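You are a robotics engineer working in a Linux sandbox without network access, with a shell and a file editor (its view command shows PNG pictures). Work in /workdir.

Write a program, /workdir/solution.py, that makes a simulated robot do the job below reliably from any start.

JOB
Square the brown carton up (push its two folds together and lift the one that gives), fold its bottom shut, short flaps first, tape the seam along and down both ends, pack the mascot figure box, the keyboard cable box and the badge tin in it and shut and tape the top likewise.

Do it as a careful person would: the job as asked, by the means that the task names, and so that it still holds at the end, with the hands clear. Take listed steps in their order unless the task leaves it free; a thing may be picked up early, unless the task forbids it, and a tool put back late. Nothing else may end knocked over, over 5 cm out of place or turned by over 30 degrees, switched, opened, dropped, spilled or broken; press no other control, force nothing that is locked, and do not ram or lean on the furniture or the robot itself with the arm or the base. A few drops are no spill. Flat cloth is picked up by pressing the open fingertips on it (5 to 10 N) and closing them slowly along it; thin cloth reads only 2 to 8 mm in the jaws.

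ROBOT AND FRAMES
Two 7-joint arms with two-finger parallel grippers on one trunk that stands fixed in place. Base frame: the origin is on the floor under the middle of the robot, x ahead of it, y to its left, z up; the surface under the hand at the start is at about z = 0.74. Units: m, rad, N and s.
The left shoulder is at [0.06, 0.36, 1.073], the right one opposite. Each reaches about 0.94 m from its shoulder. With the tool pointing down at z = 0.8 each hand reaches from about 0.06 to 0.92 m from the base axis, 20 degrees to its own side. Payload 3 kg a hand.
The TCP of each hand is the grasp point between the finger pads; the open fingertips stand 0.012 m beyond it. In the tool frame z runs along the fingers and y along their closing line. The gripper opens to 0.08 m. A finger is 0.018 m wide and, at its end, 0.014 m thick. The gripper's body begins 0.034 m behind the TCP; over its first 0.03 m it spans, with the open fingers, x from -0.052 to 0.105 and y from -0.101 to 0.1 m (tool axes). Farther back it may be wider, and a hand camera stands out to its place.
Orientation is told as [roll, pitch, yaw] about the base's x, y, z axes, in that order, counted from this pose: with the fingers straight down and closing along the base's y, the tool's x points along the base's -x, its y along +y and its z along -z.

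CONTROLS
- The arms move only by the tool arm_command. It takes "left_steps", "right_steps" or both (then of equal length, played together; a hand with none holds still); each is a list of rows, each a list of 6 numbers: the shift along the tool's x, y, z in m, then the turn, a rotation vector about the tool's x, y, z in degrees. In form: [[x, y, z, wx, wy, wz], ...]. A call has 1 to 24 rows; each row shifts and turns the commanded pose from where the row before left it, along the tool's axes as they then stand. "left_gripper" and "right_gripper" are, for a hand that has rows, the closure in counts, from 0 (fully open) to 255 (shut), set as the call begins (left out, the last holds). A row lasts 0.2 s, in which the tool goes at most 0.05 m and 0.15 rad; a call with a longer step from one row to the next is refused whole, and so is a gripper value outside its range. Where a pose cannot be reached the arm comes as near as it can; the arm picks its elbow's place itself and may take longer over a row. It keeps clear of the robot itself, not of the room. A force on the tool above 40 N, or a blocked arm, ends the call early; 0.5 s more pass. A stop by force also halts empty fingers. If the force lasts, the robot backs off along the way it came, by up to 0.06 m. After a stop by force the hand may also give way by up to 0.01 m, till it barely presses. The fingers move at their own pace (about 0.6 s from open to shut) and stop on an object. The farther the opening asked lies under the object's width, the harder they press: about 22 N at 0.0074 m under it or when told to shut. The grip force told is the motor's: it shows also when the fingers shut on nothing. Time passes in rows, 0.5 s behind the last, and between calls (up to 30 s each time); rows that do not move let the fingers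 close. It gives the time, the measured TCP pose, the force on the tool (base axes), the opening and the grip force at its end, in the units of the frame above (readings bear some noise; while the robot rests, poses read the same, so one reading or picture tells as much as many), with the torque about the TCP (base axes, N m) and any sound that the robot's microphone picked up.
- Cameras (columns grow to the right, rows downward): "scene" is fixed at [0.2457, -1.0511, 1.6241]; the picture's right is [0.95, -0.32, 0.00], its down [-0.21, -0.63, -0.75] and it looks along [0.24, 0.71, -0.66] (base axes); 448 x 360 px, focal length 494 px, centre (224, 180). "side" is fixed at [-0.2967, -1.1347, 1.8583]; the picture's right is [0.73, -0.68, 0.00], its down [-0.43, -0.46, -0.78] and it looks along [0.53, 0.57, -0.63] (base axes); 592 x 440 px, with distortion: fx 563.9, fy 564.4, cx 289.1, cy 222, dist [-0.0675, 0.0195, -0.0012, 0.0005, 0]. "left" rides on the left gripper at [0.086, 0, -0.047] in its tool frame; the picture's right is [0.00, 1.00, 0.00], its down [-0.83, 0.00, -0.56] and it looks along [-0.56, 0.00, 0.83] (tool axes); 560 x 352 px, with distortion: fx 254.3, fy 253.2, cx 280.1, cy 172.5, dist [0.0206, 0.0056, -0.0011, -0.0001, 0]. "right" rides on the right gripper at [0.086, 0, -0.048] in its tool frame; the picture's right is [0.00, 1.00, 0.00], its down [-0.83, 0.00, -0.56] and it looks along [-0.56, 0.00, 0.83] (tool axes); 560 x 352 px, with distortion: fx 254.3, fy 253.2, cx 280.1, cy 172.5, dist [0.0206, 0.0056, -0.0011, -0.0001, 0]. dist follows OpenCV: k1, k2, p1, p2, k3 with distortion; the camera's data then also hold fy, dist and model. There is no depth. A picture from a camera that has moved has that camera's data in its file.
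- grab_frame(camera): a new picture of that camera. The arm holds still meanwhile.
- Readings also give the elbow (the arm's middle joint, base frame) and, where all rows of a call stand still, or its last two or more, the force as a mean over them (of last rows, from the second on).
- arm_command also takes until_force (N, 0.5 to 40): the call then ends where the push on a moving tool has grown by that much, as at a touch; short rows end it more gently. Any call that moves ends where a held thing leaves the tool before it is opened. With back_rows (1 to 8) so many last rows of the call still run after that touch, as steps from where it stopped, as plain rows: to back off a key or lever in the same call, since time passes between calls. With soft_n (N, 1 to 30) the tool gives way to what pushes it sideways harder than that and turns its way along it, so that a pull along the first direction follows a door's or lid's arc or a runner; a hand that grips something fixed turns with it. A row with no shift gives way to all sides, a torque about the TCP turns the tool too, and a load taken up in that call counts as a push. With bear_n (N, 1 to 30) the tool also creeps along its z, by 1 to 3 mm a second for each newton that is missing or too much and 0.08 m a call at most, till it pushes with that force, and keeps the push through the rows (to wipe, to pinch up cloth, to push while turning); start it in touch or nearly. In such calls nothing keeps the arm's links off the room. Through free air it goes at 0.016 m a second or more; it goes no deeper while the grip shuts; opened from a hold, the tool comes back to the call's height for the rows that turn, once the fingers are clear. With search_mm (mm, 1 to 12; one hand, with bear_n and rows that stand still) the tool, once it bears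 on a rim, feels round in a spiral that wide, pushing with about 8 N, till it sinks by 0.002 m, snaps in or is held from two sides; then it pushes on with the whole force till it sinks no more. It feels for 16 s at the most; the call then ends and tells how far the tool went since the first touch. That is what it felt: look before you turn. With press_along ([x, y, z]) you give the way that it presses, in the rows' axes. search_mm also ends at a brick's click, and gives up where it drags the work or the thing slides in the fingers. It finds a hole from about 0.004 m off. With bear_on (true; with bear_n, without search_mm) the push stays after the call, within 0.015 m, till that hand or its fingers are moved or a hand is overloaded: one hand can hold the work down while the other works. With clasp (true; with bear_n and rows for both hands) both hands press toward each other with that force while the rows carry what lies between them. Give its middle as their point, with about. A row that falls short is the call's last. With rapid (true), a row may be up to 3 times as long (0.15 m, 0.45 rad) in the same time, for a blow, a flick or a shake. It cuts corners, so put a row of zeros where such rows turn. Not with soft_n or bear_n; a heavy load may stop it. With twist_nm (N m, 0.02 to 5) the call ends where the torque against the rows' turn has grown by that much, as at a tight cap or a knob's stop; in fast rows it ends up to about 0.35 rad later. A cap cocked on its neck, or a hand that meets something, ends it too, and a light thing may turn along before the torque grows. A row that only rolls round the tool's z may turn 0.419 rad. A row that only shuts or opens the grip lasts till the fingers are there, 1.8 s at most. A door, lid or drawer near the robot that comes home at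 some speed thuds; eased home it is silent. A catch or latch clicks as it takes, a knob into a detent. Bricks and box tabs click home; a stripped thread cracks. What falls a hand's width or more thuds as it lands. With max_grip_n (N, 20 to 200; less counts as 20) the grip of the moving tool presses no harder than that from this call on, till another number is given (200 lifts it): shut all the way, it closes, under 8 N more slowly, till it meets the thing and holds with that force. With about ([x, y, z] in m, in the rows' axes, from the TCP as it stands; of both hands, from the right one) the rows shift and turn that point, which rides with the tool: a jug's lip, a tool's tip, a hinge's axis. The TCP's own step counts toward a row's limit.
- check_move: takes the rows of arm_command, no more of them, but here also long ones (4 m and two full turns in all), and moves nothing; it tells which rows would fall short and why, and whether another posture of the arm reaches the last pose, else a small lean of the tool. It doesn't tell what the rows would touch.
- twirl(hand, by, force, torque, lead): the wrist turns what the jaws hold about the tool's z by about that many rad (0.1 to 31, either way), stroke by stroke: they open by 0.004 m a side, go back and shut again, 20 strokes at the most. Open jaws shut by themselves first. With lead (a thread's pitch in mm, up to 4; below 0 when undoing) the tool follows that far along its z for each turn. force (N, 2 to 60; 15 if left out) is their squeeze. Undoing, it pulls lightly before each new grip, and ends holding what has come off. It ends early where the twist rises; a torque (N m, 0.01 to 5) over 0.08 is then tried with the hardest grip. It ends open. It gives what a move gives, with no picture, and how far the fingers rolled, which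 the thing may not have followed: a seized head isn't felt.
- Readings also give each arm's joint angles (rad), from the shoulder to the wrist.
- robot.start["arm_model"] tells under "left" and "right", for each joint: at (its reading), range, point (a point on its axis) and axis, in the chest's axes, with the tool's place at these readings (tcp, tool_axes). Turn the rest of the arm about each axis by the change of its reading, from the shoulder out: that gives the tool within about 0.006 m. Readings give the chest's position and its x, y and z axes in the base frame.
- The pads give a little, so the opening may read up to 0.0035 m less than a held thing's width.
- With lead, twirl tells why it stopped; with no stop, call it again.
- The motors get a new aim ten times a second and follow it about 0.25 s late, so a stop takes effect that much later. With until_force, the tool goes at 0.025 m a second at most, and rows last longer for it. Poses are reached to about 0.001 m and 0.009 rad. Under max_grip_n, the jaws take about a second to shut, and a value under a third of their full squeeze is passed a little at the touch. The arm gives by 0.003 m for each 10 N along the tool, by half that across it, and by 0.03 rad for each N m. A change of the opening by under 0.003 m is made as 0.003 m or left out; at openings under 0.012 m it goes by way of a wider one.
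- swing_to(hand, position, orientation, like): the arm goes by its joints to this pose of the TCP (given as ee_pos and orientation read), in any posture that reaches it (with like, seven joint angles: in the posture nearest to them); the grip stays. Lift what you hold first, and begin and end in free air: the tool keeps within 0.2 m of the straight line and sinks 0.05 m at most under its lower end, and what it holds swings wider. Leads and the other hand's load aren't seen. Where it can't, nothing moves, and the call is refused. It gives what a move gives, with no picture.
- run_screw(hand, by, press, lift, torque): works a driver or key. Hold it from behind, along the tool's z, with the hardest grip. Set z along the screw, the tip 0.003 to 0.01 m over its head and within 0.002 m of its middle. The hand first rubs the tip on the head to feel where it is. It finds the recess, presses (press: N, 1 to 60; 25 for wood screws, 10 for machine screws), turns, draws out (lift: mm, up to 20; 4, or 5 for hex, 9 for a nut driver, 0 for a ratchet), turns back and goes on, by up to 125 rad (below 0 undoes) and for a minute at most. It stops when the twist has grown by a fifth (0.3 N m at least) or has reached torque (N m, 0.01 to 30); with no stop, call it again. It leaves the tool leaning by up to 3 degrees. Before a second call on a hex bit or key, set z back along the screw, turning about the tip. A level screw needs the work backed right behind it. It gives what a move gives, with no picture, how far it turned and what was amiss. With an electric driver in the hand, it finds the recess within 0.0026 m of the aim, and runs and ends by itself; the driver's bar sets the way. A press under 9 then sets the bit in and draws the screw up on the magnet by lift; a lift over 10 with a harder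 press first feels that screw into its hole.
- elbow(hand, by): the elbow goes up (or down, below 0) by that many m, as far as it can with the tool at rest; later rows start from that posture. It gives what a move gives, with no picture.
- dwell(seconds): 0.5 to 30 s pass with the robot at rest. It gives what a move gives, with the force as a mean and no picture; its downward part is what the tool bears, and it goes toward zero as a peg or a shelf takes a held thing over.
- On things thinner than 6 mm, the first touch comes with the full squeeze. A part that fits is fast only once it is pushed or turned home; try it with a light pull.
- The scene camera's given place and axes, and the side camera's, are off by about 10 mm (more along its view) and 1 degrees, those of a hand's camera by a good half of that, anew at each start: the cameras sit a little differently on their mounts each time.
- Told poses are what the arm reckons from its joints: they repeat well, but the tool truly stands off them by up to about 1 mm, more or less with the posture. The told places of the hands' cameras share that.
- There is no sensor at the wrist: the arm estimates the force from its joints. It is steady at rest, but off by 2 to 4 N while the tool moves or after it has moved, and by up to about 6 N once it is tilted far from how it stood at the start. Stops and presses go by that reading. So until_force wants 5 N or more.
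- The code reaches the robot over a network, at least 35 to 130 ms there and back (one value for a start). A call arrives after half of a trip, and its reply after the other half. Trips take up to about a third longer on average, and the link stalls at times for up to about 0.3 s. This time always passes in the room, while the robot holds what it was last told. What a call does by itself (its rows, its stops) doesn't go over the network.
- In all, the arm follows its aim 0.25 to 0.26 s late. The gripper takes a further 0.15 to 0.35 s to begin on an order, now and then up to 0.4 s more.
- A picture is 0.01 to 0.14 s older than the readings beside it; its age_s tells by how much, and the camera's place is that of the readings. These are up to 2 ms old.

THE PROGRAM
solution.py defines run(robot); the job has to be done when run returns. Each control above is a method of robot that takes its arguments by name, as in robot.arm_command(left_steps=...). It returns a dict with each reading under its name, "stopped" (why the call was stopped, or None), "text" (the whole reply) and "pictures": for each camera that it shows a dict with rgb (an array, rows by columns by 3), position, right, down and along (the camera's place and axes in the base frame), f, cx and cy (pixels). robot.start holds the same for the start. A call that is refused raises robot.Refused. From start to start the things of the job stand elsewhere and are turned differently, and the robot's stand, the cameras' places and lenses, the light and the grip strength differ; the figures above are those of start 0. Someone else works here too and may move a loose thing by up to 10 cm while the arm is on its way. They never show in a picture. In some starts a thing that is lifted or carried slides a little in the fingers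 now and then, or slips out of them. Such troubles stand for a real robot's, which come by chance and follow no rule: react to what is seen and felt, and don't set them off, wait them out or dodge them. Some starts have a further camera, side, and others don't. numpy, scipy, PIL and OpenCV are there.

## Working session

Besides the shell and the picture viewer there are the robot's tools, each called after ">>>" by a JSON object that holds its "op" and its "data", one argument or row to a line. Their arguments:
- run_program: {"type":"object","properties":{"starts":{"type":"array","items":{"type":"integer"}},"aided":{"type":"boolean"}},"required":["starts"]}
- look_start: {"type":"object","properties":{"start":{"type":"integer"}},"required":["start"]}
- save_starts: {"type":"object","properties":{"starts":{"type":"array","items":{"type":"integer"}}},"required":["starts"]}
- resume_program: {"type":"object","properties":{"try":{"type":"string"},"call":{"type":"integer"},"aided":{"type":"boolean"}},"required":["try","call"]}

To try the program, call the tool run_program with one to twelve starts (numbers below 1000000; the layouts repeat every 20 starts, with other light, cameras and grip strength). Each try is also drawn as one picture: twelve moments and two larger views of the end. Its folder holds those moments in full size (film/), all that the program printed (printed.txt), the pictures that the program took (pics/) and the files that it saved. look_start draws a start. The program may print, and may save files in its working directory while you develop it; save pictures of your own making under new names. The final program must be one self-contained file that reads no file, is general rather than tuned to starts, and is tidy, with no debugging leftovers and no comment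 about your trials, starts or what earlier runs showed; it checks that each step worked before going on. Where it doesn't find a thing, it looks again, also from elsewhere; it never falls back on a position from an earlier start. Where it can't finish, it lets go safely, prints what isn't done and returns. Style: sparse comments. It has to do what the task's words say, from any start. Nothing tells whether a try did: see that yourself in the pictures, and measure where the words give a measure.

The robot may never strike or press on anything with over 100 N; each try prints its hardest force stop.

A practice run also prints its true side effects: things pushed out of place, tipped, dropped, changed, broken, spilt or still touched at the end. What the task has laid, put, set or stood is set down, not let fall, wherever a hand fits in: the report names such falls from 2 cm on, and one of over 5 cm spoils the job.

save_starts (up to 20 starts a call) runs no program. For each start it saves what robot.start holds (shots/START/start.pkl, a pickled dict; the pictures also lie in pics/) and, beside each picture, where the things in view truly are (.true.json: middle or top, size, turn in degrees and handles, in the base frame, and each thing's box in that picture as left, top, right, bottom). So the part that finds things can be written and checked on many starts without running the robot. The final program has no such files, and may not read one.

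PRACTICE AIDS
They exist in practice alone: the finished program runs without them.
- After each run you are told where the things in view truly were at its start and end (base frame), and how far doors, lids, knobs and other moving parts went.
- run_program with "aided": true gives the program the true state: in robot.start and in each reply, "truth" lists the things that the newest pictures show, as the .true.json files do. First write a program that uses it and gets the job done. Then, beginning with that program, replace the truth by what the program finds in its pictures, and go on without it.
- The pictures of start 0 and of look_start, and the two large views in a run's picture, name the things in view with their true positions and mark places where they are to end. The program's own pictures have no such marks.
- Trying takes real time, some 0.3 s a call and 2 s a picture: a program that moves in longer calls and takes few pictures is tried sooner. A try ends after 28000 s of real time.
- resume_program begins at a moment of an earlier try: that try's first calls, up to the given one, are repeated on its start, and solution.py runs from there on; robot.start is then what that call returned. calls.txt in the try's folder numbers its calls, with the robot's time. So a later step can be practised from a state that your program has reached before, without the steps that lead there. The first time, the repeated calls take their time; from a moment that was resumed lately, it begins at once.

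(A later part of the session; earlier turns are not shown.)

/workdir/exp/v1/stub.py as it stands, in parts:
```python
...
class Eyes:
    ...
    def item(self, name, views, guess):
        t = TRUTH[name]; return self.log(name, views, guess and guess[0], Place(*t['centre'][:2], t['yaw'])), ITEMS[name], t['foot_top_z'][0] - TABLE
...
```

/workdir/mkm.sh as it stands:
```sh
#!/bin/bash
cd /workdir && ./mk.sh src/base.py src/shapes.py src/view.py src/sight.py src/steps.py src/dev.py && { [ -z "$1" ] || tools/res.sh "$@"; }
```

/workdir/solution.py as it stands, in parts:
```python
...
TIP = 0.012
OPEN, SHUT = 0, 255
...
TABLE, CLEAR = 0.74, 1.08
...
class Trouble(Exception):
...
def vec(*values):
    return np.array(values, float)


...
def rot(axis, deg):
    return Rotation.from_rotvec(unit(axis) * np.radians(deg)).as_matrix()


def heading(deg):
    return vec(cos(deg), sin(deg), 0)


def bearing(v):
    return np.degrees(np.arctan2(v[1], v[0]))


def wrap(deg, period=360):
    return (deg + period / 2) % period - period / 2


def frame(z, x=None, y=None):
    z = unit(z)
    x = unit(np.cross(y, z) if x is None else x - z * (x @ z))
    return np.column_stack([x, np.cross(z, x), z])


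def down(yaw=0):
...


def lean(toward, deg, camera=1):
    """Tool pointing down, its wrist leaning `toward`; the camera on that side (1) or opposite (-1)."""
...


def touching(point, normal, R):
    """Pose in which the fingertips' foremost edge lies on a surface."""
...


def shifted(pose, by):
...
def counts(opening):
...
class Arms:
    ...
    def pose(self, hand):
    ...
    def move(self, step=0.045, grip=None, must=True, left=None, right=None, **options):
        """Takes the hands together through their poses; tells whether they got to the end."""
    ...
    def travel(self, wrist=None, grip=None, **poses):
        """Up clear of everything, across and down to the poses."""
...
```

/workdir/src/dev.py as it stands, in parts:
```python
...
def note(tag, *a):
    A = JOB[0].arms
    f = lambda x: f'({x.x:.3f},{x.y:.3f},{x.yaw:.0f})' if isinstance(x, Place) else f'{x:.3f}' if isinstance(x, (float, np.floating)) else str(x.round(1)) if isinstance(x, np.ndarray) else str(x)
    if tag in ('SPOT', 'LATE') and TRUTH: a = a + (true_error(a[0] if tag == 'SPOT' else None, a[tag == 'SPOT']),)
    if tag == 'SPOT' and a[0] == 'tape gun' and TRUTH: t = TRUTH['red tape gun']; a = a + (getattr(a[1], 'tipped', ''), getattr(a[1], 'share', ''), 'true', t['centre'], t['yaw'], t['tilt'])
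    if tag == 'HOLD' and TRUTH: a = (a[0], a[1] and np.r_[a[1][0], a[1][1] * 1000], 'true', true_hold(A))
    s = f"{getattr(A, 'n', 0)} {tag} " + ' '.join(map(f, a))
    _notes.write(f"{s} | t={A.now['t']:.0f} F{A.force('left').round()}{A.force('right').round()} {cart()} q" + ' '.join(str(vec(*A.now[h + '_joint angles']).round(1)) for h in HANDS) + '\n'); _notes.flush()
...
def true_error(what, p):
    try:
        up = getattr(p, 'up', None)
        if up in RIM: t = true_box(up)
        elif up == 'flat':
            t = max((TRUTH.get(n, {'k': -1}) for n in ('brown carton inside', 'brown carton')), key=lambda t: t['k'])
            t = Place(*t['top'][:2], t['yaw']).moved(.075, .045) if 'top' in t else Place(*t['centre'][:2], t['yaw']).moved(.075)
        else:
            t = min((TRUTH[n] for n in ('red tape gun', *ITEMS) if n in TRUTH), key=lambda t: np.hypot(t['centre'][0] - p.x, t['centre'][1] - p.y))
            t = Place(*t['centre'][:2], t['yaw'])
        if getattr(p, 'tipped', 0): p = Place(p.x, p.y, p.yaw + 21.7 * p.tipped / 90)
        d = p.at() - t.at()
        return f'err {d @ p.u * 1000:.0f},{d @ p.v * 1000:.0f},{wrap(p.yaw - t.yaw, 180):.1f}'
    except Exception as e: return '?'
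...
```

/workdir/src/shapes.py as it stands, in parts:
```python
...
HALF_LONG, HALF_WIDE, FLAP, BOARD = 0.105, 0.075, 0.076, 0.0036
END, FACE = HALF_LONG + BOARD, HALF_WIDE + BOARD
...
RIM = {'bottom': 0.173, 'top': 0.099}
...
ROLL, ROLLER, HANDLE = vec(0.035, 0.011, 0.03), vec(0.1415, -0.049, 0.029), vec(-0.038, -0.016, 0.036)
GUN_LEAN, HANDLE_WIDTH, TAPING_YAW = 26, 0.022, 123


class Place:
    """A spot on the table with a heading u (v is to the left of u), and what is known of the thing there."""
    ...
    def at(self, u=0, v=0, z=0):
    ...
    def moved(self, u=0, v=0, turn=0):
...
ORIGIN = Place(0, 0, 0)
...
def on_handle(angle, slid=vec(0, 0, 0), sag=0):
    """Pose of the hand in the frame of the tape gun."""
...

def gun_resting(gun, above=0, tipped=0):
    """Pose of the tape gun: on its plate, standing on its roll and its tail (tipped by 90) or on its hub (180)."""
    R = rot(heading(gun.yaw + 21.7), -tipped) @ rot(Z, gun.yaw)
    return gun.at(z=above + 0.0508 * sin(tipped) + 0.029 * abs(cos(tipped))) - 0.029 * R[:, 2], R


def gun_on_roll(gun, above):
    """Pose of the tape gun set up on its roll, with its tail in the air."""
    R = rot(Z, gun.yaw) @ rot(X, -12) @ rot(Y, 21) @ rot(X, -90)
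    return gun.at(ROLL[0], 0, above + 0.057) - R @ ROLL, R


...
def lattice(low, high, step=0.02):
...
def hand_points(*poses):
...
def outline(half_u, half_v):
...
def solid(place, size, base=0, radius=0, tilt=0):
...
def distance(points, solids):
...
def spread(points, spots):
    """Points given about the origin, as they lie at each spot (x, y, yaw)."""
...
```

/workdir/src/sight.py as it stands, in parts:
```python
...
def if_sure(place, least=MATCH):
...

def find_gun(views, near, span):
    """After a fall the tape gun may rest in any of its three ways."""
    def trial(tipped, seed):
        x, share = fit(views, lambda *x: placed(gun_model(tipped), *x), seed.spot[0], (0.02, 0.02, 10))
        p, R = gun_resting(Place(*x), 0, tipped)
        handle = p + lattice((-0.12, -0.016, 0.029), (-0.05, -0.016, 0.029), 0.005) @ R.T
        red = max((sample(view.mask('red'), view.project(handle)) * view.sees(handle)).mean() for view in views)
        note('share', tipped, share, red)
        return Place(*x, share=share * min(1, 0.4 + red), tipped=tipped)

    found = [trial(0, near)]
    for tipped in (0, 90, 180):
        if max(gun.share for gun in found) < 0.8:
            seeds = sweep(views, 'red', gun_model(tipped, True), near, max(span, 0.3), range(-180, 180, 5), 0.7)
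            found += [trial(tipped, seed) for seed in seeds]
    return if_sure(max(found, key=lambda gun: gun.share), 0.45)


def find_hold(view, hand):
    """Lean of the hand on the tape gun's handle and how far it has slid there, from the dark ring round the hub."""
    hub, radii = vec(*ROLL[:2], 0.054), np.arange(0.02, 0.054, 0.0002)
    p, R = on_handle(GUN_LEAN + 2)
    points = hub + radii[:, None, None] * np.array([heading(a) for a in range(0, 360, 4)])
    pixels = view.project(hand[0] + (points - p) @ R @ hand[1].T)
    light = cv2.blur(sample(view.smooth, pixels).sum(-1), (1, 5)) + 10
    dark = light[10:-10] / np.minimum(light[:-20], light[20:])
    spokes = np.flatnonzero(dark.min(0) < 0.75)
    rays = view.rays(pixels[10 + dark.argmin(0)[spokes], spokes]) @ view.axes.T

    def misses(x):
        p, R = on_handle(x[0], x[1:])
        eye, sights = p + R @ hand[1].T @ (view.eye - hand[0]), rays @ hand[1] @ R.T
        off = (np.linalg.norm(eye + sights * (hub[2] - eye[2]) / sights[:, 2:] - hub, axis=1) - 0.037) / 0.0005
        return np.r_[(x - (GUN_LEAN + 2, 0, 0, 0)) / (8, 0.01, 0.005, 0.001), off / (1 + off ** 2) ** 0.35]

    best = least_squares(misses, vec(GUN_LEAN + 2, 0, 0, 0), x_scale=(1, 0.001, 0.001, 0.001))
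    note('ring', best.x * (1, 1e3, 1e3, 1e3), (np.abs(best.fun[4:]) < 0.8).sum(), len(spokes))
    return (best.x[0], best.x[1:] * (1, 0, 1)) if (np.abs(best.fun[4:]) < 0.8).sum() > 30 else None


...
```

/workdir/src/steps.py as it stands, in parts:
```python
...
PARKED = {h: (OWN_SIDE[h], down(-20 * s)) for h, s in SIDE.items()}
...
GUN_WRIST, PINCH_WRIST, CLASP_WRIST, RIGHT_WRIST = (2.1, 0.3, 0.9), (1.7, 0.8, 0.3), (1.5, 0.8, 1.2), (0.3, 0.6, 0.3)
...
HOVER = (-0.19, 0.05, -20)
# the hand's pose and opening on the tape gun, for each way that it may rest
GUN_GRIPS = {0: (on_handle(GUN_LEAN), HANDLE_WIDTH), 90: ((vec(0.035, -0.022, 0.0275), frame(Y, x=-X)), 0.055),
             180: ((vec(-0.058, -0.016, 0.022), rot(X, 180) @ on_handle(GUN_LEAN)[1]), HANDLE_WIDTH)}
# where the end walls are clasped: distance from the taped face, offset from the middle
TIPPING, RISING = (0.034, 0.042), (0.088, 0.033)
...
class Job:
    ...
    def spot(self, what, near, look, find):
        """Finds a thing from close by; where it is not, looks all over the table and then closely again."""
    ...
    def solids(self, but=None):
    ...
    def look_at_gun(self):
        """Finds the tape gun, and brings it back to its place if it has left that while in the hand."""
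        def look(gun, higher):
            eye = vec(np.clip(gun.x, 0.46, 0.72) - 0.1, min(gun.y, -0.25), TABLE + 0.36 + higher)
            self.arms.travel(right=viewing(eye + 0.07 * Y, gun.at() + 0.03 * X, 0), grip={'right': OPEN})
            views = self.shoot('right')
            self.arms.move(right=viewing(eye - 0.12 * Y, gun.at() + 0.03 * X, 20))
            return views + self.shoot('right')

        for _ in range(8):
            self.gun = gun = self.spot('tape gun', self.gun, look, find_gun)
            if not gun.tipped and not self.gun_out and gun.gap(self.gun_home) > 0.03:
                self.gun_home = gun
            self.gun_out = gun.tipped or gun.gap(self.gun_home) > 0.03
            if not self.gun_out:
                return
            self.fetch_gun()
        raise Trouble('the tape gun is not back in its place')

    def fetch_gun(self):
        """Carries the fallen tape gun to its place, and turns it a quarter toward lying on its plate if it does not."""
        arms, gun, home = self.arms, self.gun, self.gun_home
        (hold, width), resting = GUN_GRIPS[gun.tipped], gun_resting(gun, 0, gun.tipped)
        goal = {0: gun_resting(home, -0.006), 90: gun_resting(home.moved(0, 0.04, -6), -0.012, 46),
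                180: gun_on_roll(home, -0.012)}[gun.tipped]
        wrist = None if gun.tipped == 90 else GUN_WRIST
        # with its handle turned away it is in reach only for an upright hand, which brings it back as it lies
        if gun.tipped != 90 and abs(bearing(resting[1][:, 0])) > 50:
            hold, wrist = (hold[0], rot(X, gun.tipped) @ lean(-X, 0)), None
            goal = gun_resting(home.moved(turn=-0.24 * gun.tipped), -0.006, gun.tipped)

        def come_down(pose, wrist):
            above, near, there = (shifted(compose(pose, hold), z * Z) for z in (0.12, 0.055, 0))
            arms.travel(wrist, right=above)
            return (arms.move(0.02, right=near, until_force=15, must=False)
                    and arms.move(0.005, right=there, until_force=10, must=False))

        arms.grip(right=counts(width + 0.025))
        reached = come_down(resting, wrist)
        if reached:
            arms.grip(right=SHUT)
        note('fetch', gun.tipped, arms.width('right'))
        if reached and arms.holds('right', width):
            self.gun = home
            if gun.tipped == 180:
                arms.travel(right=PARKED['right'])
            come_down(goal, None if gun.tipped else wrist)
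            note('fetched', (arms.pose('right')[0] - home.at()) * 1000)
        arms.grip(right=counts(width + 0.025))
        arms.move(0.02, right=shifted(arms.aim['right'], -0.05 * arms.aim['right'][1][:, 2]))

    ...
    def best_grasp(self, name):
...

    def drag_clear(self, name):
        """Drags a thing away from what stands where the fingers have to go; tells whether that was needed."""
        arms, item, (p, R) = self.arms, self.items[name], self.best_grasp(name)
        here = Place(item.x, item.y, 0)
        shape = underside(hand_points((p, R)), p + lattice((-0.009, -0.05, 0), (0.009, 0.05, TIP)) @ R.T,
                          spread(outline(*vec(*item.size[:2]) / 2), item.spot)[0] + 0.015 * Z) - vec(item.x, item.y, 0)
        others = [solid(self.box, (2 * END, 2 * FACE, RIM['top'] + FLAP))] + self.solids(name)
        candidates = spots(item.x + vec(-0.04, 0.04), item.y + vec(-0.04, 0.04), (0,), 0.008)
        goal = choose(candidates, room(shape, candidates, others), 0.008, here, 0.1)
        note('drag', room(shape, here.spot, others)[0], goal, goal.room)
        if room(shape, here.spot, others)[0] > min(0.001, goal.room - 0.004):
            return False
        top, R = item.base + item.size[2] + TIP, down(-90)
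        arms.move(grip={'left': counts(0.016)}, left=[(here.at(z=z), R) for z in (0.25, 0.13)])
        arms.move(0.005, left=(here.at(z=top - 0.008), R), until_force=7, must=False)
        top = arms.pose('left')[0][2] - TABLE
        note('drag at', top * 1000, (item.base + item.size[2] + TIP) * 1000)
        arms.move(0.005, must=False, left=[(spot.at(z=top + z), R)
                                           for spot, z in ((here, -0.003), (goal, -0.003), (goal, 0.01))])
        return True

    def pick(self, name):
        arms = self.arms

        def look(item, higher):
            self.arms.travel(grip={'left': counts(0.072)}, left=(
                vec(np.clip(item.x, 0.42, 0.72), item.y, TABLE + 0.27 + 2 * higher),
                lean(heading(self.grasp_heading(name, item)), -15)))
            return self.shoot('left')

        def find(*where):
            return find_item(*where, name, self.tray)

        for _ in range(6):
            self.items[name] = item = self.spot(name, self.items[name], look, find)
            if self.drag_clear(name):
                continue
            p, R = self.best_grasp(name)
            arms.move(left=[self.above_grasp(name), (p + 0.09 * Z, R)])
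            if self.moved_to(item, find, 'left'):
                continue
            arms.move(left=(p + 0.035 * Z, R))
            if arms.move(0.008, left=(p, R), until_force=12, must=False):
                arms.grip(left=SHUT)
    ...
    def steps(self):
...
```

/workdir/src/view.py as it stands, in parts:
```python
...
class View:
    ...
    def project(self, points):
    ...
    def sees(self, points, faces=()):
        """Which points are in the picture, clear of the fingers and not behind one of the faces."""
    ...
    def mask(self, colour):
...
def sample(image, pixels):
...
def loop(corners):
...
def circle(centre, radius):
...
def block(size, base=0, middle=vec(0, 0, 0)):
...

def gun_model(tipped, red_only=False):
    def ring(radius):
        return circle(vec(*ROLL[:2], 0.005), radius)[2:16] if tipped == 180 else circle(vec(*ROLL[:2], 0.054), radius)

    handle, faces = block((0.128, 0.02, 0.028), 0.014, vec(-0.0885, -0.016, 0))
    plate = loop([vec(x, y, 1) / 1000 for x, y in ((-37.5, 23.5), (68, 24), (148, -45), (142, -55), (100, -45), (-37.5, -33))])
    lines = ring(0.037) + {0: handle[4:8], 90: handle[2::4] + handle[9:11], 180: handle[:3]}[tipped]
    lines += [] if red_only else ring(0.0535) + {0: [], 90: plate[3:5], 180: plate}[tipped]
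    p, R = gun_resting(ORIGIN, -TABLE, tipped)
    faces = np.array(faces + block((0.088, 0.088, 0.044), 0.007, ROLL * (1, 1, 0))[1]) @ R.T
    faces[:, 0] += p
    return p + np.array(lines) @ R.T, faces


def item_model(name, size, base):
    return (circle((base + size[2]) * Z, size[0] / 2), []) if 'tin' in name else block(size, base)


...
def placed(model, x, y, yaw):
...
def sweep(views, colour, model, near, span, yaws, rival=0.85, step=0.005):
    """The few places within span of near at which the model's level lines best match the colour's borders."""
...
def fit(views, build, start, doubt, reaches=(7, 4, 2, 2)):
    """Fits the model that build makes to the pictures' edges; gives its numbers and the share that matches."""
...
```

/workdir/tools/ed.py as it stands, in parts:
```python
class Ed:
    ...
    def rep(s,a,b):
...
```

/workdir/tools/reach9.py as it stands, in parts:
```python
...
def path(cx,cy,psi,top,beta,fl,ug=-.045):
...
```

View /workdir/v/a.png

```bash
cd /workdir; cp -r src exp/src_before_rest; python3 - <<'P'
import sys; sys.path.insert(0,'tools')
from ed import Ed
with Ed('src/shapes.py') as e:
    e.rep("rot(X, -12) @ rot(Y, 21) @ rot(X, -90)","rot(X, -12) @ rot(Y, 26) @ rot(X, -90)")
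    e.rep("""GUN_LEAN, HANDLE_WIDTH, TAPING_YAW = 26, 0.022, 123
""","""GUN_LEAN, HANDLE_WIDTH, TAPING_YAW = 26, 0.022, 123
# what the gun may rest on: how far it is then rolled, about which of its own headings, and the height of its middle
RESTS = {'plate': (0, 0, 0.029), 'tail': (90, 21.7, 0.0508), 'hub': (180, 0, 0.029), 'nose': (90, -51, 0.087)}
""")
    e.block("def gun_resting(","def gun_on_roll(",'''def gun_resting(gun, above=0, rest=RESTS['plate']):
    roll, level, height = rest
    R = rot(Z, gun.yaw) @ rot(X, -roll) @ rot(Z, -level)
    return gun.at(z=above + height) - 0.029 * R[:, 2], R


''')
with Ed('src/view.py') as e:
    e.block("def gun_model(","def item_model(",'''def gun_model(rest, red_only=False):
    def ring(radius):
        return circle(vec(*ROLL[:2], 0.005), radius)[2:16] if rest == 'hub' else circle(vec(*ROLL[:2], 0.054), radius)

    handle, faces = block((0.128, 0.02, 0.028), 0.014, vec(-0.0885, -0.016, 0))
    plate = loop([vec(x, y, 1) / 1000 for x, y in ((-37.5, 23.5), (68, 24), (148, -45), (142, -55), (100, -45), (-37.5, -33))])
    lines = ring(0.037) + {'plate': handle[4:8], 'hub': handle[:3]}.get(rest, handle[2::4] + handle[9:11])
    lines += [] if red_only else ring(0.0535) + {'plate': [], 'hub': plate}.get(rest, plate[3:5])
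    p, R = gun_resting(ORIGIN, -TABLE, RESTS[rest])
    faces = np.array(faces + block((0.088, 0.088, 0.044), 0.007, ROLL * (1, 1, 0))[1]) @ R.T
    faces[:, 0] += p
    return p + np.array(lines) @ R.T, faces


''')
with Ed('src/sight.py') as e:
    e.block("def find_gun(","def find_hold(",'''def find_gun(views, near, span):
    """After a fall the tape gun may rest in any of its four ways."""
    def trial(rest, seed):
        x, share = fit(views, lambda *x: placed(gun_model(rest), *x), seed.spot[0], (0.02, 0.02, 10))
        p, R = gun_resting(Place(*x), 0, RESTS[rest])
        handle = p + lattice((-0.12, -0.016, 0.029), (-0.05, -0.016, 0.029), 0.005) @ R.T
        red = max((sample(view.mask('red'), view.project(handle)) * view.sees(handle)).mean() for view in views)
        note('share', rest, share, red)
        return Place(*x, share=share * min(1, 0.4 + red), rest=rest)

    found = [trial('plate', near)]
    for rest in RESTS:
        if max(gun.share for gun in found) < 0.8:
            seeds = sweep(views, 'red', gun_model(rest, True), near, max(span, 0.3), range(-180, 180, 5), 0.7)
            found += [trial(rest, seed) for seed in seeds]
    return if_sure(max(found, key=lambda gun: gun.share), 0.45)


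''')
with Ed('src/steps.py') as e:
    e.block("# the hand's pose and opening on the tape gun","# where the end walls are clasped",'''# the hand's pose and opening on the tape gun, by what that rests on
GUN_GRIPS = {'plate': (on_handle(GUN_LEAN), HANDLE_WIDTH), 'tail': ((vec(0.035, -0.022, 0.0275), frame(Y, x=-X)), 0.055),
             'hub': ((vec(-0.058, -0.016, 0.022), rot(X, 180) @ on_handle(GUN_LEAN)[1]), HANDLE_WIDTH)}
''')
    e.block("        for _ in range(8):\n            self.gun = gun","        def come_down(",'''        for _ in range(8):
            self.gun = gun = self.spot('tape gun', self.gun, look, find_gun)
            if gun.rest == 'plate' and not self.gun_out and gun.gap(self.gun_home) > 0.03:
                self.gun_home = gun
            self.gun_out = gun.rest != 'plate' or gun.gap(self.gun_home) > 0.03
            if not self.gun_out:
                return
            if gun.rest == 'nose':
                self.rock_gun()
            else:
                self.fetch_gun()
        raise Trouble('the tape gun is not back in its place')

    def rock_gun(self):
        """Presses the raised handle down, so that the tape gun rocks from its nose onto its tail."""
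        gun, R = self.gun, down(wrap(self.gun.yaw, 180))
        self.arms.travel(right=(gun.at(-0.05, 0, 0.245), R), grip={'right': SHUT})
        self.arms.move(0.008, right=(gun.at(-0.175, 0, 0.117), R), until_force=15, must=False)

    def fetch_gun(self):
        """Carries the fallen tape gun to its place, and turns it a quarter toward lying on its plate if it does not."""
        arms, gun, home, rest = self.arms, self.gun, self.gun_home, RESTS[self.gun.rest]
        (hold, width), wrist = GUN_GRIPS[gun.rest], None if gun.rest == 'tail' else GUN_WRIST
        goal = {'plate': gun_resting(home, -0.006), 'hub': gun_on_roll(home, -0.012),
                'tail': gun_resting(home.moved(0, 0.04, 16), -0.012, (46, rest[1], 0.057))}[gun.rest]
        # with its handle turned away it is in reach only for an upright hand, which brings it back as it lies
        if wrist and abs(wrap(gun.yaw)) > 50:
            hold, wrist, goal = (hold[0], rot(X, rest[0]) @ lean(-X, 0)), None, gun_resting(home, -0.006, rest)

''')
    e.rep("reached = come_down(resting, wrist)","reached = come_down(gun_resting(gun, 0, rest), wrist)")
    e.rep("note('fetch', gun.tipped,","note('fetch', gun.rest,")
    e.rep("""            if gun.tipped == 180:
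                arms.travel(right=PARKED['right'])
            come_down(goal, None if gun.tipped else wrist)
""","""            if gun.rest == 'hub' and wrist:
                arms.travel(right=PARKED['right'])
            come_down(goal, wrist if gun.rest == 'plate' else None)
""")
    e.block("    def drag_clear(","    def pick(",'''    def push_clear(self, name):
        """Pushes a thing away from what stands where the fingers have to go; tells whether that was needed."""
        arms, item, (p, R) = self.arms, self.items[name], self.best_grasp(name)
        others = [solid(self.box, (2 * END, 2 * FACE, RIM['top'] + FLAP))] + self.solids(name)
        grasp = np.vstack([hand_points((p, R)), p + lattice((-0.009, -0.05, 0), (0.009, 0.05, TIP), 0.01) @ R.T])
        body = spread(outline(*vec(*item.size[:2]) / 2), item.spot)[0] + 0.015 * Z

        def behind(quarter, pushed):
            way = heading(item.yaw + 90 * quarter)
            face = item.at(z=item.base + item.size[2] - 0.008) + (pushed - item.size[quarter % 2] / 2) * way
            return touching(face, -way, down(wrap(bearing(way) + 45, 180) - 45))

        def gap(quarter, pushed):
            shift, hand = pushed * heading(item.yaw + 90 * quarter), hand_points(behind(quarter, -0.006))
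            return min(0.006, distance(grasp + shift, others).min(), 0.005 + distance(np.vstack([body + shift, hand]), others).min())

        quarter, far = max(((q, d) for q in range(4) for d in np.arange(0.008, 0.05, 0.004)), key=lambda o: gap(*o) - 0.04 * o[1])
        note('push', distance(grasp, others).min() * 1000, quarter, far, gap(quarter, far) * 1000)
        if distance(grasp, others).min() > min(0.001, gap(quarter, far) - 0.004):
            return False
        start = behind(quarter, -0.006)
        arms.move(grip={'left': counts(0.016)}, left=[shifted(start, z * Z) for z in (0.2, 0.05)])
        if arms.move(0.008, left=start, until_force=8, must=False):
            arms.move(0.005, left=behind(quarter, far), until_force=12, must=False)
        note('pushed', (arms.pose('left')[0] - start[0]) * 1000)
        arms.move(0.01, left=shifted(arms.aim['left'], 0.02 * Z - 0.004 * heading(item.yaw + 90 * quarter)))
        return True

''')
    e.rep("self.drag_clear(name)","self.push_clear(name)")
with Ed('src/dev.py') as e:
    e.rep("getattr(a[1], 'tipped', '')","getattr(a[1], 'rest', '')")
    e.rep("        if getattr(p, 'tipped', 0): p = Place(p.x, p.y, p.yaw + 21.7 * p.tipped / 90)\n","")
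P
grep -n "tipped\b" src/*.py; ./mkm.sh 087_start117 tapeB tapeB; cat >> solution.py <<'P'
AT = 360
AFTER = """
J.gun_out = True; J.box = Place(.491, -.174, 123, up='bottom', flaps=None); J.state = 'shut'
Job.tape = lambda s, end: s.look_at_gun()
"""
P
sed -n 356,366p runs/093_start117/calls.txt
```

```text
087_start117 call 101
356 640.6 s swing_to
357 641.9 s arm_command
358 645.1 s arm_command
359 646.5 s arm_command
360 647.7 s arm_command
361 649.1 s arm_command
362 654.0 s swing_to
363 655.0 s arm_command
364 655.2 s grab_frame
365 656.8 s arm_command
366 656.9 s grab_frame
```

>>> {"op": "resume_program", "data": {
  "try": "093_start117",
  "call": 360,
  "aided": true
}}

```text
start 117: the program ran to its end; ended at 734 s after 48 calls; force stops 0; side effects: none; picture: runs/094_start117/film.png
truly, at the start (base frame, m): brown carton middle [0.491, -0.141, 0.742], turned -92.0 degrees; mascot figure box middle [0.542, 0.049, 0.767], turned -176.0 degrees; brown carton inside top [0.446, -0.139, 0.818], turned -92.0 degrees; keyboard cable box middle [0.541, 0.144, 0.762], turned -179.0 degrees; badge tin middle [0.54, 0.239, 0.761], turned -179.0 degrees; brown carton back wall middle [0.486, -0.291, 0.751], turned to 178.0 degrees (shut 90.0, open 0.0); brown carton left wall middle [0.492, -0.111, 0.748], turned to 2.0 degrees (shut 90.0, open 0.0); brown carton back bottom flap middle [0.397, -0.288, 0.751], turned to 0.0 degrees (shut 90.0, open 0.0); brown carton front bottom flap middle [0.402, -0.138, 0.742], turned to 0.0 degrees (shut 90.0, open 0.0); brown carton left bottom flap middle [0.407, -0.108, 0.748], turned to 0.0 degrees (shut 90.0, open 0.0); brown carton right wall middle [0.485, -0.321, 0.744], turned to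 2.0 degrees (shut 90.0, open 0.0); brown carton back top flap middle [0.575, -0.293, 0.751], turned to 0.0 degrees (shut 90.0, open 0.0); brown carton front top flap middle [0.579, -0.143, 0.742], turned to 0.0 degrees (shut 90.0, open 0.0); brown carton left top flap middle [0.576, -0.113, 0.748], turned to 0.0 degrees (shut 90.0, open 0.0); brown carton right bottom flap middle [0.4, -0.318, 0.744], turned to -0.0 degrees (shut 90.0, open 0.0); brown carton right top flap middle [0.57, -0.323, 0.744], turned to -0.0 degrees (shut 90.0, open 0.0)
truly, at the end (base frame, m): brown carton middle [0.555, -0.132, 0.866], turned 123.0 degrees; mascot figure box middle [0.541, 0.079, 0.767], turned -171.0 degrees; brown carton inside top [0.491, -0.174, 0.911], turned 123.0 degrees; keyboard cable box middle [0.541, 0.144, 0.762], turned -179.0 degrees; badge tin middle [0.54, 0.239, 0.761], turned -179.0 degrees; brown carton right bottom flap middle [0.453, -0.117, 0.913], turned to 90.0 degrees (shut 90.0, open 0.0); brown carton front bottom flap middle [0.523, -0.153, 0.917], turned to 90.3 degrees (shut 90.0, open 0.0); brown carton back bottom flap middle [0.459, -0.195, 0.917], turned to 90.3 degrees (shut 90.0, open 0.0); brown carton right wall middle [0.432, -0.085, 0.866], turned to 89.9 degrees (shut 90.0, open 0.0); brown carton left bottom flap middle [0.528, -0.232, 0.913], turned to 90.0 degrees (shut 90.0, open 0.0); brown carton back wall middle [0.427, -0.216, 0.866], turned to 90.1 degrees (shut 90.0, open 0.0); brown carton right top flap middle [0.433, -0.085, 0.782], turned to -0.0 degrees (shut 90.0, open 0.0); brown carton left wall middle [0.549, -0.264, 0.866], turned to 89.9 degrees (shut 90.0, open 0.0); red tape gun middle [0.554, -0.505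, 0.769], turned 3.0 degrees; brown carton front top flap middle [0.555, -0.132, 0.778], turned to 0.2 degrees (shut 90.0, open 0.0); brown carton back top flap middle [0.427, -0.216, 0.778], turned to 0.2 degrees (shut 90.0, open 0.0)
truly, parts that move: brown carton back wall turns from 90 (shut) to 0 (open) degrees: 178 at the start, 90.1 to 178 on the way, 90.1 at the end; brown carton left wall turns from 90 (shut) to 0 (open) degrees: 2 at the start, 2 to 89.9 on the way, 89.9 at the end; brown carton back bottom flap turns from 90 (shut) to 0 (open) degrees: 0 at the start, 0 to 90.3 on the way, 90.3 at the end; brown carton front bottom flap turns from 90 (shut) to 0 (open) degrees: 0 at the start, 0 to 90.3 on the way, 90.3 at the end; brown carton left bottom flap turns from 90 (shut) to 0 (open) degrees: 0 at the start, 0 to 90 on the way, 90 at the end; brown carton right wall turns from 90 (shut) to 0 (open) degrees: 2 at the start, 2 to 89.9 on the way, 89.9 at the end; brown carton back top flap turns from 90 (shut) to 0 (open) degrees: 0 at the start, 0 to 0.2 on the way, 0.2 at the end; brown carton front top flap turns from 90 (shut) to 0 (open) degrees: 0 at the start, 0 to 0.2 on the way, 0.2 at the end
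Done
```

```bash
cd /workdir && grep -v share runs/094_start117/notes.txt | tail -60; wc -l src/*.py; cat mkm.sh; cat final.sh
```

```text
360 ==== tapeB | t=648 F[ 1. -0.  2.][ 2. -1. -4.] C[0.407, -0.193, 0.866] -85.0 90 backB=45 backT=0 backW=92 frontB=45 frontT=1 leftB=88 leftT=0 leftW=88 rightB=88 rightT=-0 rightW=88 q[ 0.8  0.   0.   2.1  0.   0.8 -0.2] [ 1.1 -1.1 -1.8  2.4  0.1  0.9 -3.2]
366 SPOT tape gun (0.571,-0.493,-6) err -4,0,-0.8 nose 0.633 true [0.575, -0.493, 0.827] -5.000 90 | t=657 F[1. 0. 1.][ 2. -1. -1.] C[0.555, -0.132, 0.866] 123.0 90 backB=90 backT=0 backW=90 frontB=90 frontT=0 leftB=90 leftT=0 leftW=90 rightB=90 rightT=-0 rightW=90 q[ 0.8  0.   0.   2.1  0.   0.8 -0.2] [-0.5  0.   0.1  2.1 -0.   1.3 -0.9]
376 SPOT tape gun (0.278,-0.507,-164) err 184,-28,20.1 tail 0.604 true [0.463, -0.483, 0.788] -4.000 90 | t=679 F[1. 2. 3.][ 3. -1. -0.] C[0.555, -0.132, 0.866] 123.0 90 backB=90 backT=0 backW=90 frontB=90 frontT=0 leftB=90 leftT=0 leftW=90 rightB=90 rightT=-0 rightW=90 q[ 0.8  0.   0.   2.1  0.   0.8 -0.2] [-0.4  0.1  0.   2.  -0.   1.3 -0.8]
382 SPOT tape gun (0.463,-0.485,-4) err -0,-2,-0.4 tail 0.874 true [0.463, -0.483, 0.788] -4.000 90 | t=688 F[2. 1. 2.][ 2. -0. -0.] C[0.555, -0.132, 0.866] 123.0 90 backB=90 backT=0 backW=90 frontB=90 frontT=0 leftB=90 leftT=0 leftW=90 rightB=90 rightT=-0 rightW=90 q[ 0.8  0.   0.   2.1  0.   0.8 -0.2] [-1.1 -0.   0.6  2.2 -0.2  1.6 -0.9]
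388 SPOT tape gun (0.464,-0.485,-4) err 1,-2,-0.4 tail 0.866 true [0.463, -0.483, 0.788] -4.000 90 | t=698 F[1. 1. 3.][ 2. -1. -1.] C[0.555, -0.132, 0.866] 123.0 90 backB=90 backT=0 backW=90 frontB=90 frontT=0 leftB=90 leftT=0 leftW=90 rightB=90 rightT=-0 rightW=90 q[ 0.8  0.   0.   2.1  0.   0.8 -0.2] [-0.2 -0.2 -0.3  2.3 -0.1  1.4 -0.8]
395 fetch tail 0.054 | t=713 F[1. 1. 1.][1. 1. 2.] C[0.555, -0.132, 0.866] 123.0 90 backB=90 backT=0 backW=90 frontB=90 frontT=0 leftB=90 leftT=0 leftW=90 rightB=90 rightT=-0 rightW=90 q[ 0.8  0.   0.   2.1  0.   0.8 -0.2] [ 0.   0.3 -0.1  2.5  1.8  0.  -1.8]
400 fetched [30.6 23.9 75.8] | t=725 F[0. 1. 4.][ 2. -0. -3.] C[0.555, -0.132, 0.866] 123.0 90 backB=90 backT=0 backW=90 frontB=90 frontT=0 leftB=90 leftT=0 leftW=90 rightB=90 rightT=-0 rightW=90 q[ 0.8  0.   0.1  2.1  0.   0.8 -0.2] [-0.9  0.6  0.5  2.1  0.7  0.9 -1.2]
408 SPOT tape gun (0.554,-0.507,3) err -0,-2,-0.1 plate 0.903 true [0.554, -0.505, 0.769] 3.000 0 | t=734 F[2. 1. 2.][ 2. -0. -3.] C[0.555, -0.132, 0.866] 123.0 90 backB=90 backT=0 backW=90 frontB=90 frontT=0 leftB=90 leftT=0 leftW=90 rightB=90 rightT=-0 rightW=90 q[ 0.8  0.   0.1  2.1  0.   0.8 -0.2] [-0.6  0.1  0.2  2.  -0.   1.3 -0.8]
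  217 src/base.py
   87 src/dev.py
  259 src/shapes.py
  190 src/sight.py
  802 src/steps.py
   11 src/sv.py
  274 src/view.py
 1840 total
#!/bin/bash
cd /workdir && ./mk.sh src/base.py src/shapes.py src/view.py src/sight.py src/steps.py src/dev.py && { [ -z "$1" ] || tools/res.sh "$@"; }
#!/bin/bash
cd /workdir && cat src/base.py src/shapes.py src/view.py src/sight.py src/steps.py | grep -vE '^\s*note\(' > solution.py && python3 - <<'P'
import ast,re,builtins,collections
s=open('solution.py').read(); t=ast.parse(s); compile(s,'s','exec')
assert 'note' not in s.replace('Notes where',''), 'note left'
words=collections.Counter(re.findall(r'[A-Za-z_]\w*',s))
defs=set()
for n in ast.walk(t):
    if isinstance(n,(ast.FunctionDef,ast.ClassDef)): defs.add(n.name)
    if isinstance(n,ast.Name) and isinstance(n.ctx,ast.Store): defs.add(n.id)
    if isinstance(n,ast.arg): defs.add(n.arg)
    if isinstance(n,ast.alias): defs.add(n.asname or n.name)
    if isinstance(n,ast.ExceptHandler) and n.name: defs.add(n.name)
print('once only:',[d for d in defs if words[d]<2])
print('undefined:',{n.id for n in ast.walk(t) if isinstance(n,ast.Name) and n.id not in defs and not hasattr(builtins,n.id)})
for f in ast.walk(t):
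    if isinstance(f,ast.FunctionDef):
        st={n.id for n in ast.walk(f) if isinstance(n,ast.Name) and isinstance(n.ctx,ast.Store)}|{a.arg for a in f.args.args}
        ld={n.id for n in ast.walk(f) if isinstance(n,ast.Name) and isinstance(n.ctx,ast.Load)}
        u=st-ld-{'_','self'}
        if u: print('unused in',f.name,u)
print(len(s.splitlines()),'lines; longest',max(map(len,s.splitlines())))
P
```

```bash
cd /workdir && grep -n "def \|^class " src/steps.py
```

```text
23:def spots(x, y, yaws, step=0.012):
27:def choose(candidates, gaps, enough, near, weight=0.03):
33:class Job:
34:    def __init__(self, robot):
42:    def shoot(self, *hands):
46:    def scan(self, shift=0):
60:    def survey(self):
80:    def spot(self, what, near, look, find):
91:    def moved_to(self, place, find, *hands):
97:    def carton_finder(self, *ways):
100:    def look_at_flat(self):
101:        def look(flat, higher):
110:    def look_at_box(self, *ways, aside=0):
111:        def look(box, back):
121:    def confirm(self, test, looks=3):
130:    def expect(self, place):
136:    def fixed(self):
140:    def solids(self, but=None):
143:    def patch(self, yaws, x=(0.12, 0.29), step=0.012):
147:    def folding_room(self, candidates):
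163:    def taping_room(self, candidates):
172:    def free_spot(self, body, moments, x, near):
180:    def make_room(self):
203:    def slide(self, goal):
217:    def raise_carton(self):
256:    def square_up(self):
269:    def carry(self, goal):
284:    def bring_home(self, slack=0):
296:    def shove(self, goal, turn):
303:        def hands(place, *offsets):
316:    def turn(self, angle, goal, fits):
327:    def turn_for_taping(self, more=0):
336:    def fold_short_flaps(self):
347:    def fold_long_flaps(self):
352:        def pinch(hand, angle, back=0):
374:    def crease(self):
383:    def fold(self, end):
401:    def with_gun(self, *poses):
404:    def look_at_gun(self):
406:        def look(gun, higher):
426:    def rock_gun(self):
432:    def fetch_gun(self):
442:        def come_down(pose, wrist):
462:    def measure_hold(self, sag=0):
470:    def take_gun(self):
492:    def gun_path(self):
500:    def return_gun(self):
516:    def hold_seam(self):
528:    def lay_strip(self, deeper):
533:        def roll(step, *more, **options):
569:    def tape_right_end(self, deeper):
584:    def tape(self, end):
602:    def quarter_turn(self, start, goal, corners, rolls):
606:        def height(turn):
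609:        def hands(k, lift, left_gap=-0.005, right_gap=None):
628:    def turn_over(self):
654:    def grasp_heading(self, name, item):
661:    def best_grasp(self, name):
665:    def above_grasp(self, name):
669:    def push_clear(self, name):
676:        def behind(quarter, pushed):
681:        def gap(quarter, pushed):
697:    def pick(self, name):
700:        def look(item, higher):
706:        def find(*where):
728:    def put_in(self, name):
751:    def pack(self, name):
764:    def let_go(self, *hands):
776:    def steps(self):
783:    def attempt(self, name, step):
795:def run(robot):
```

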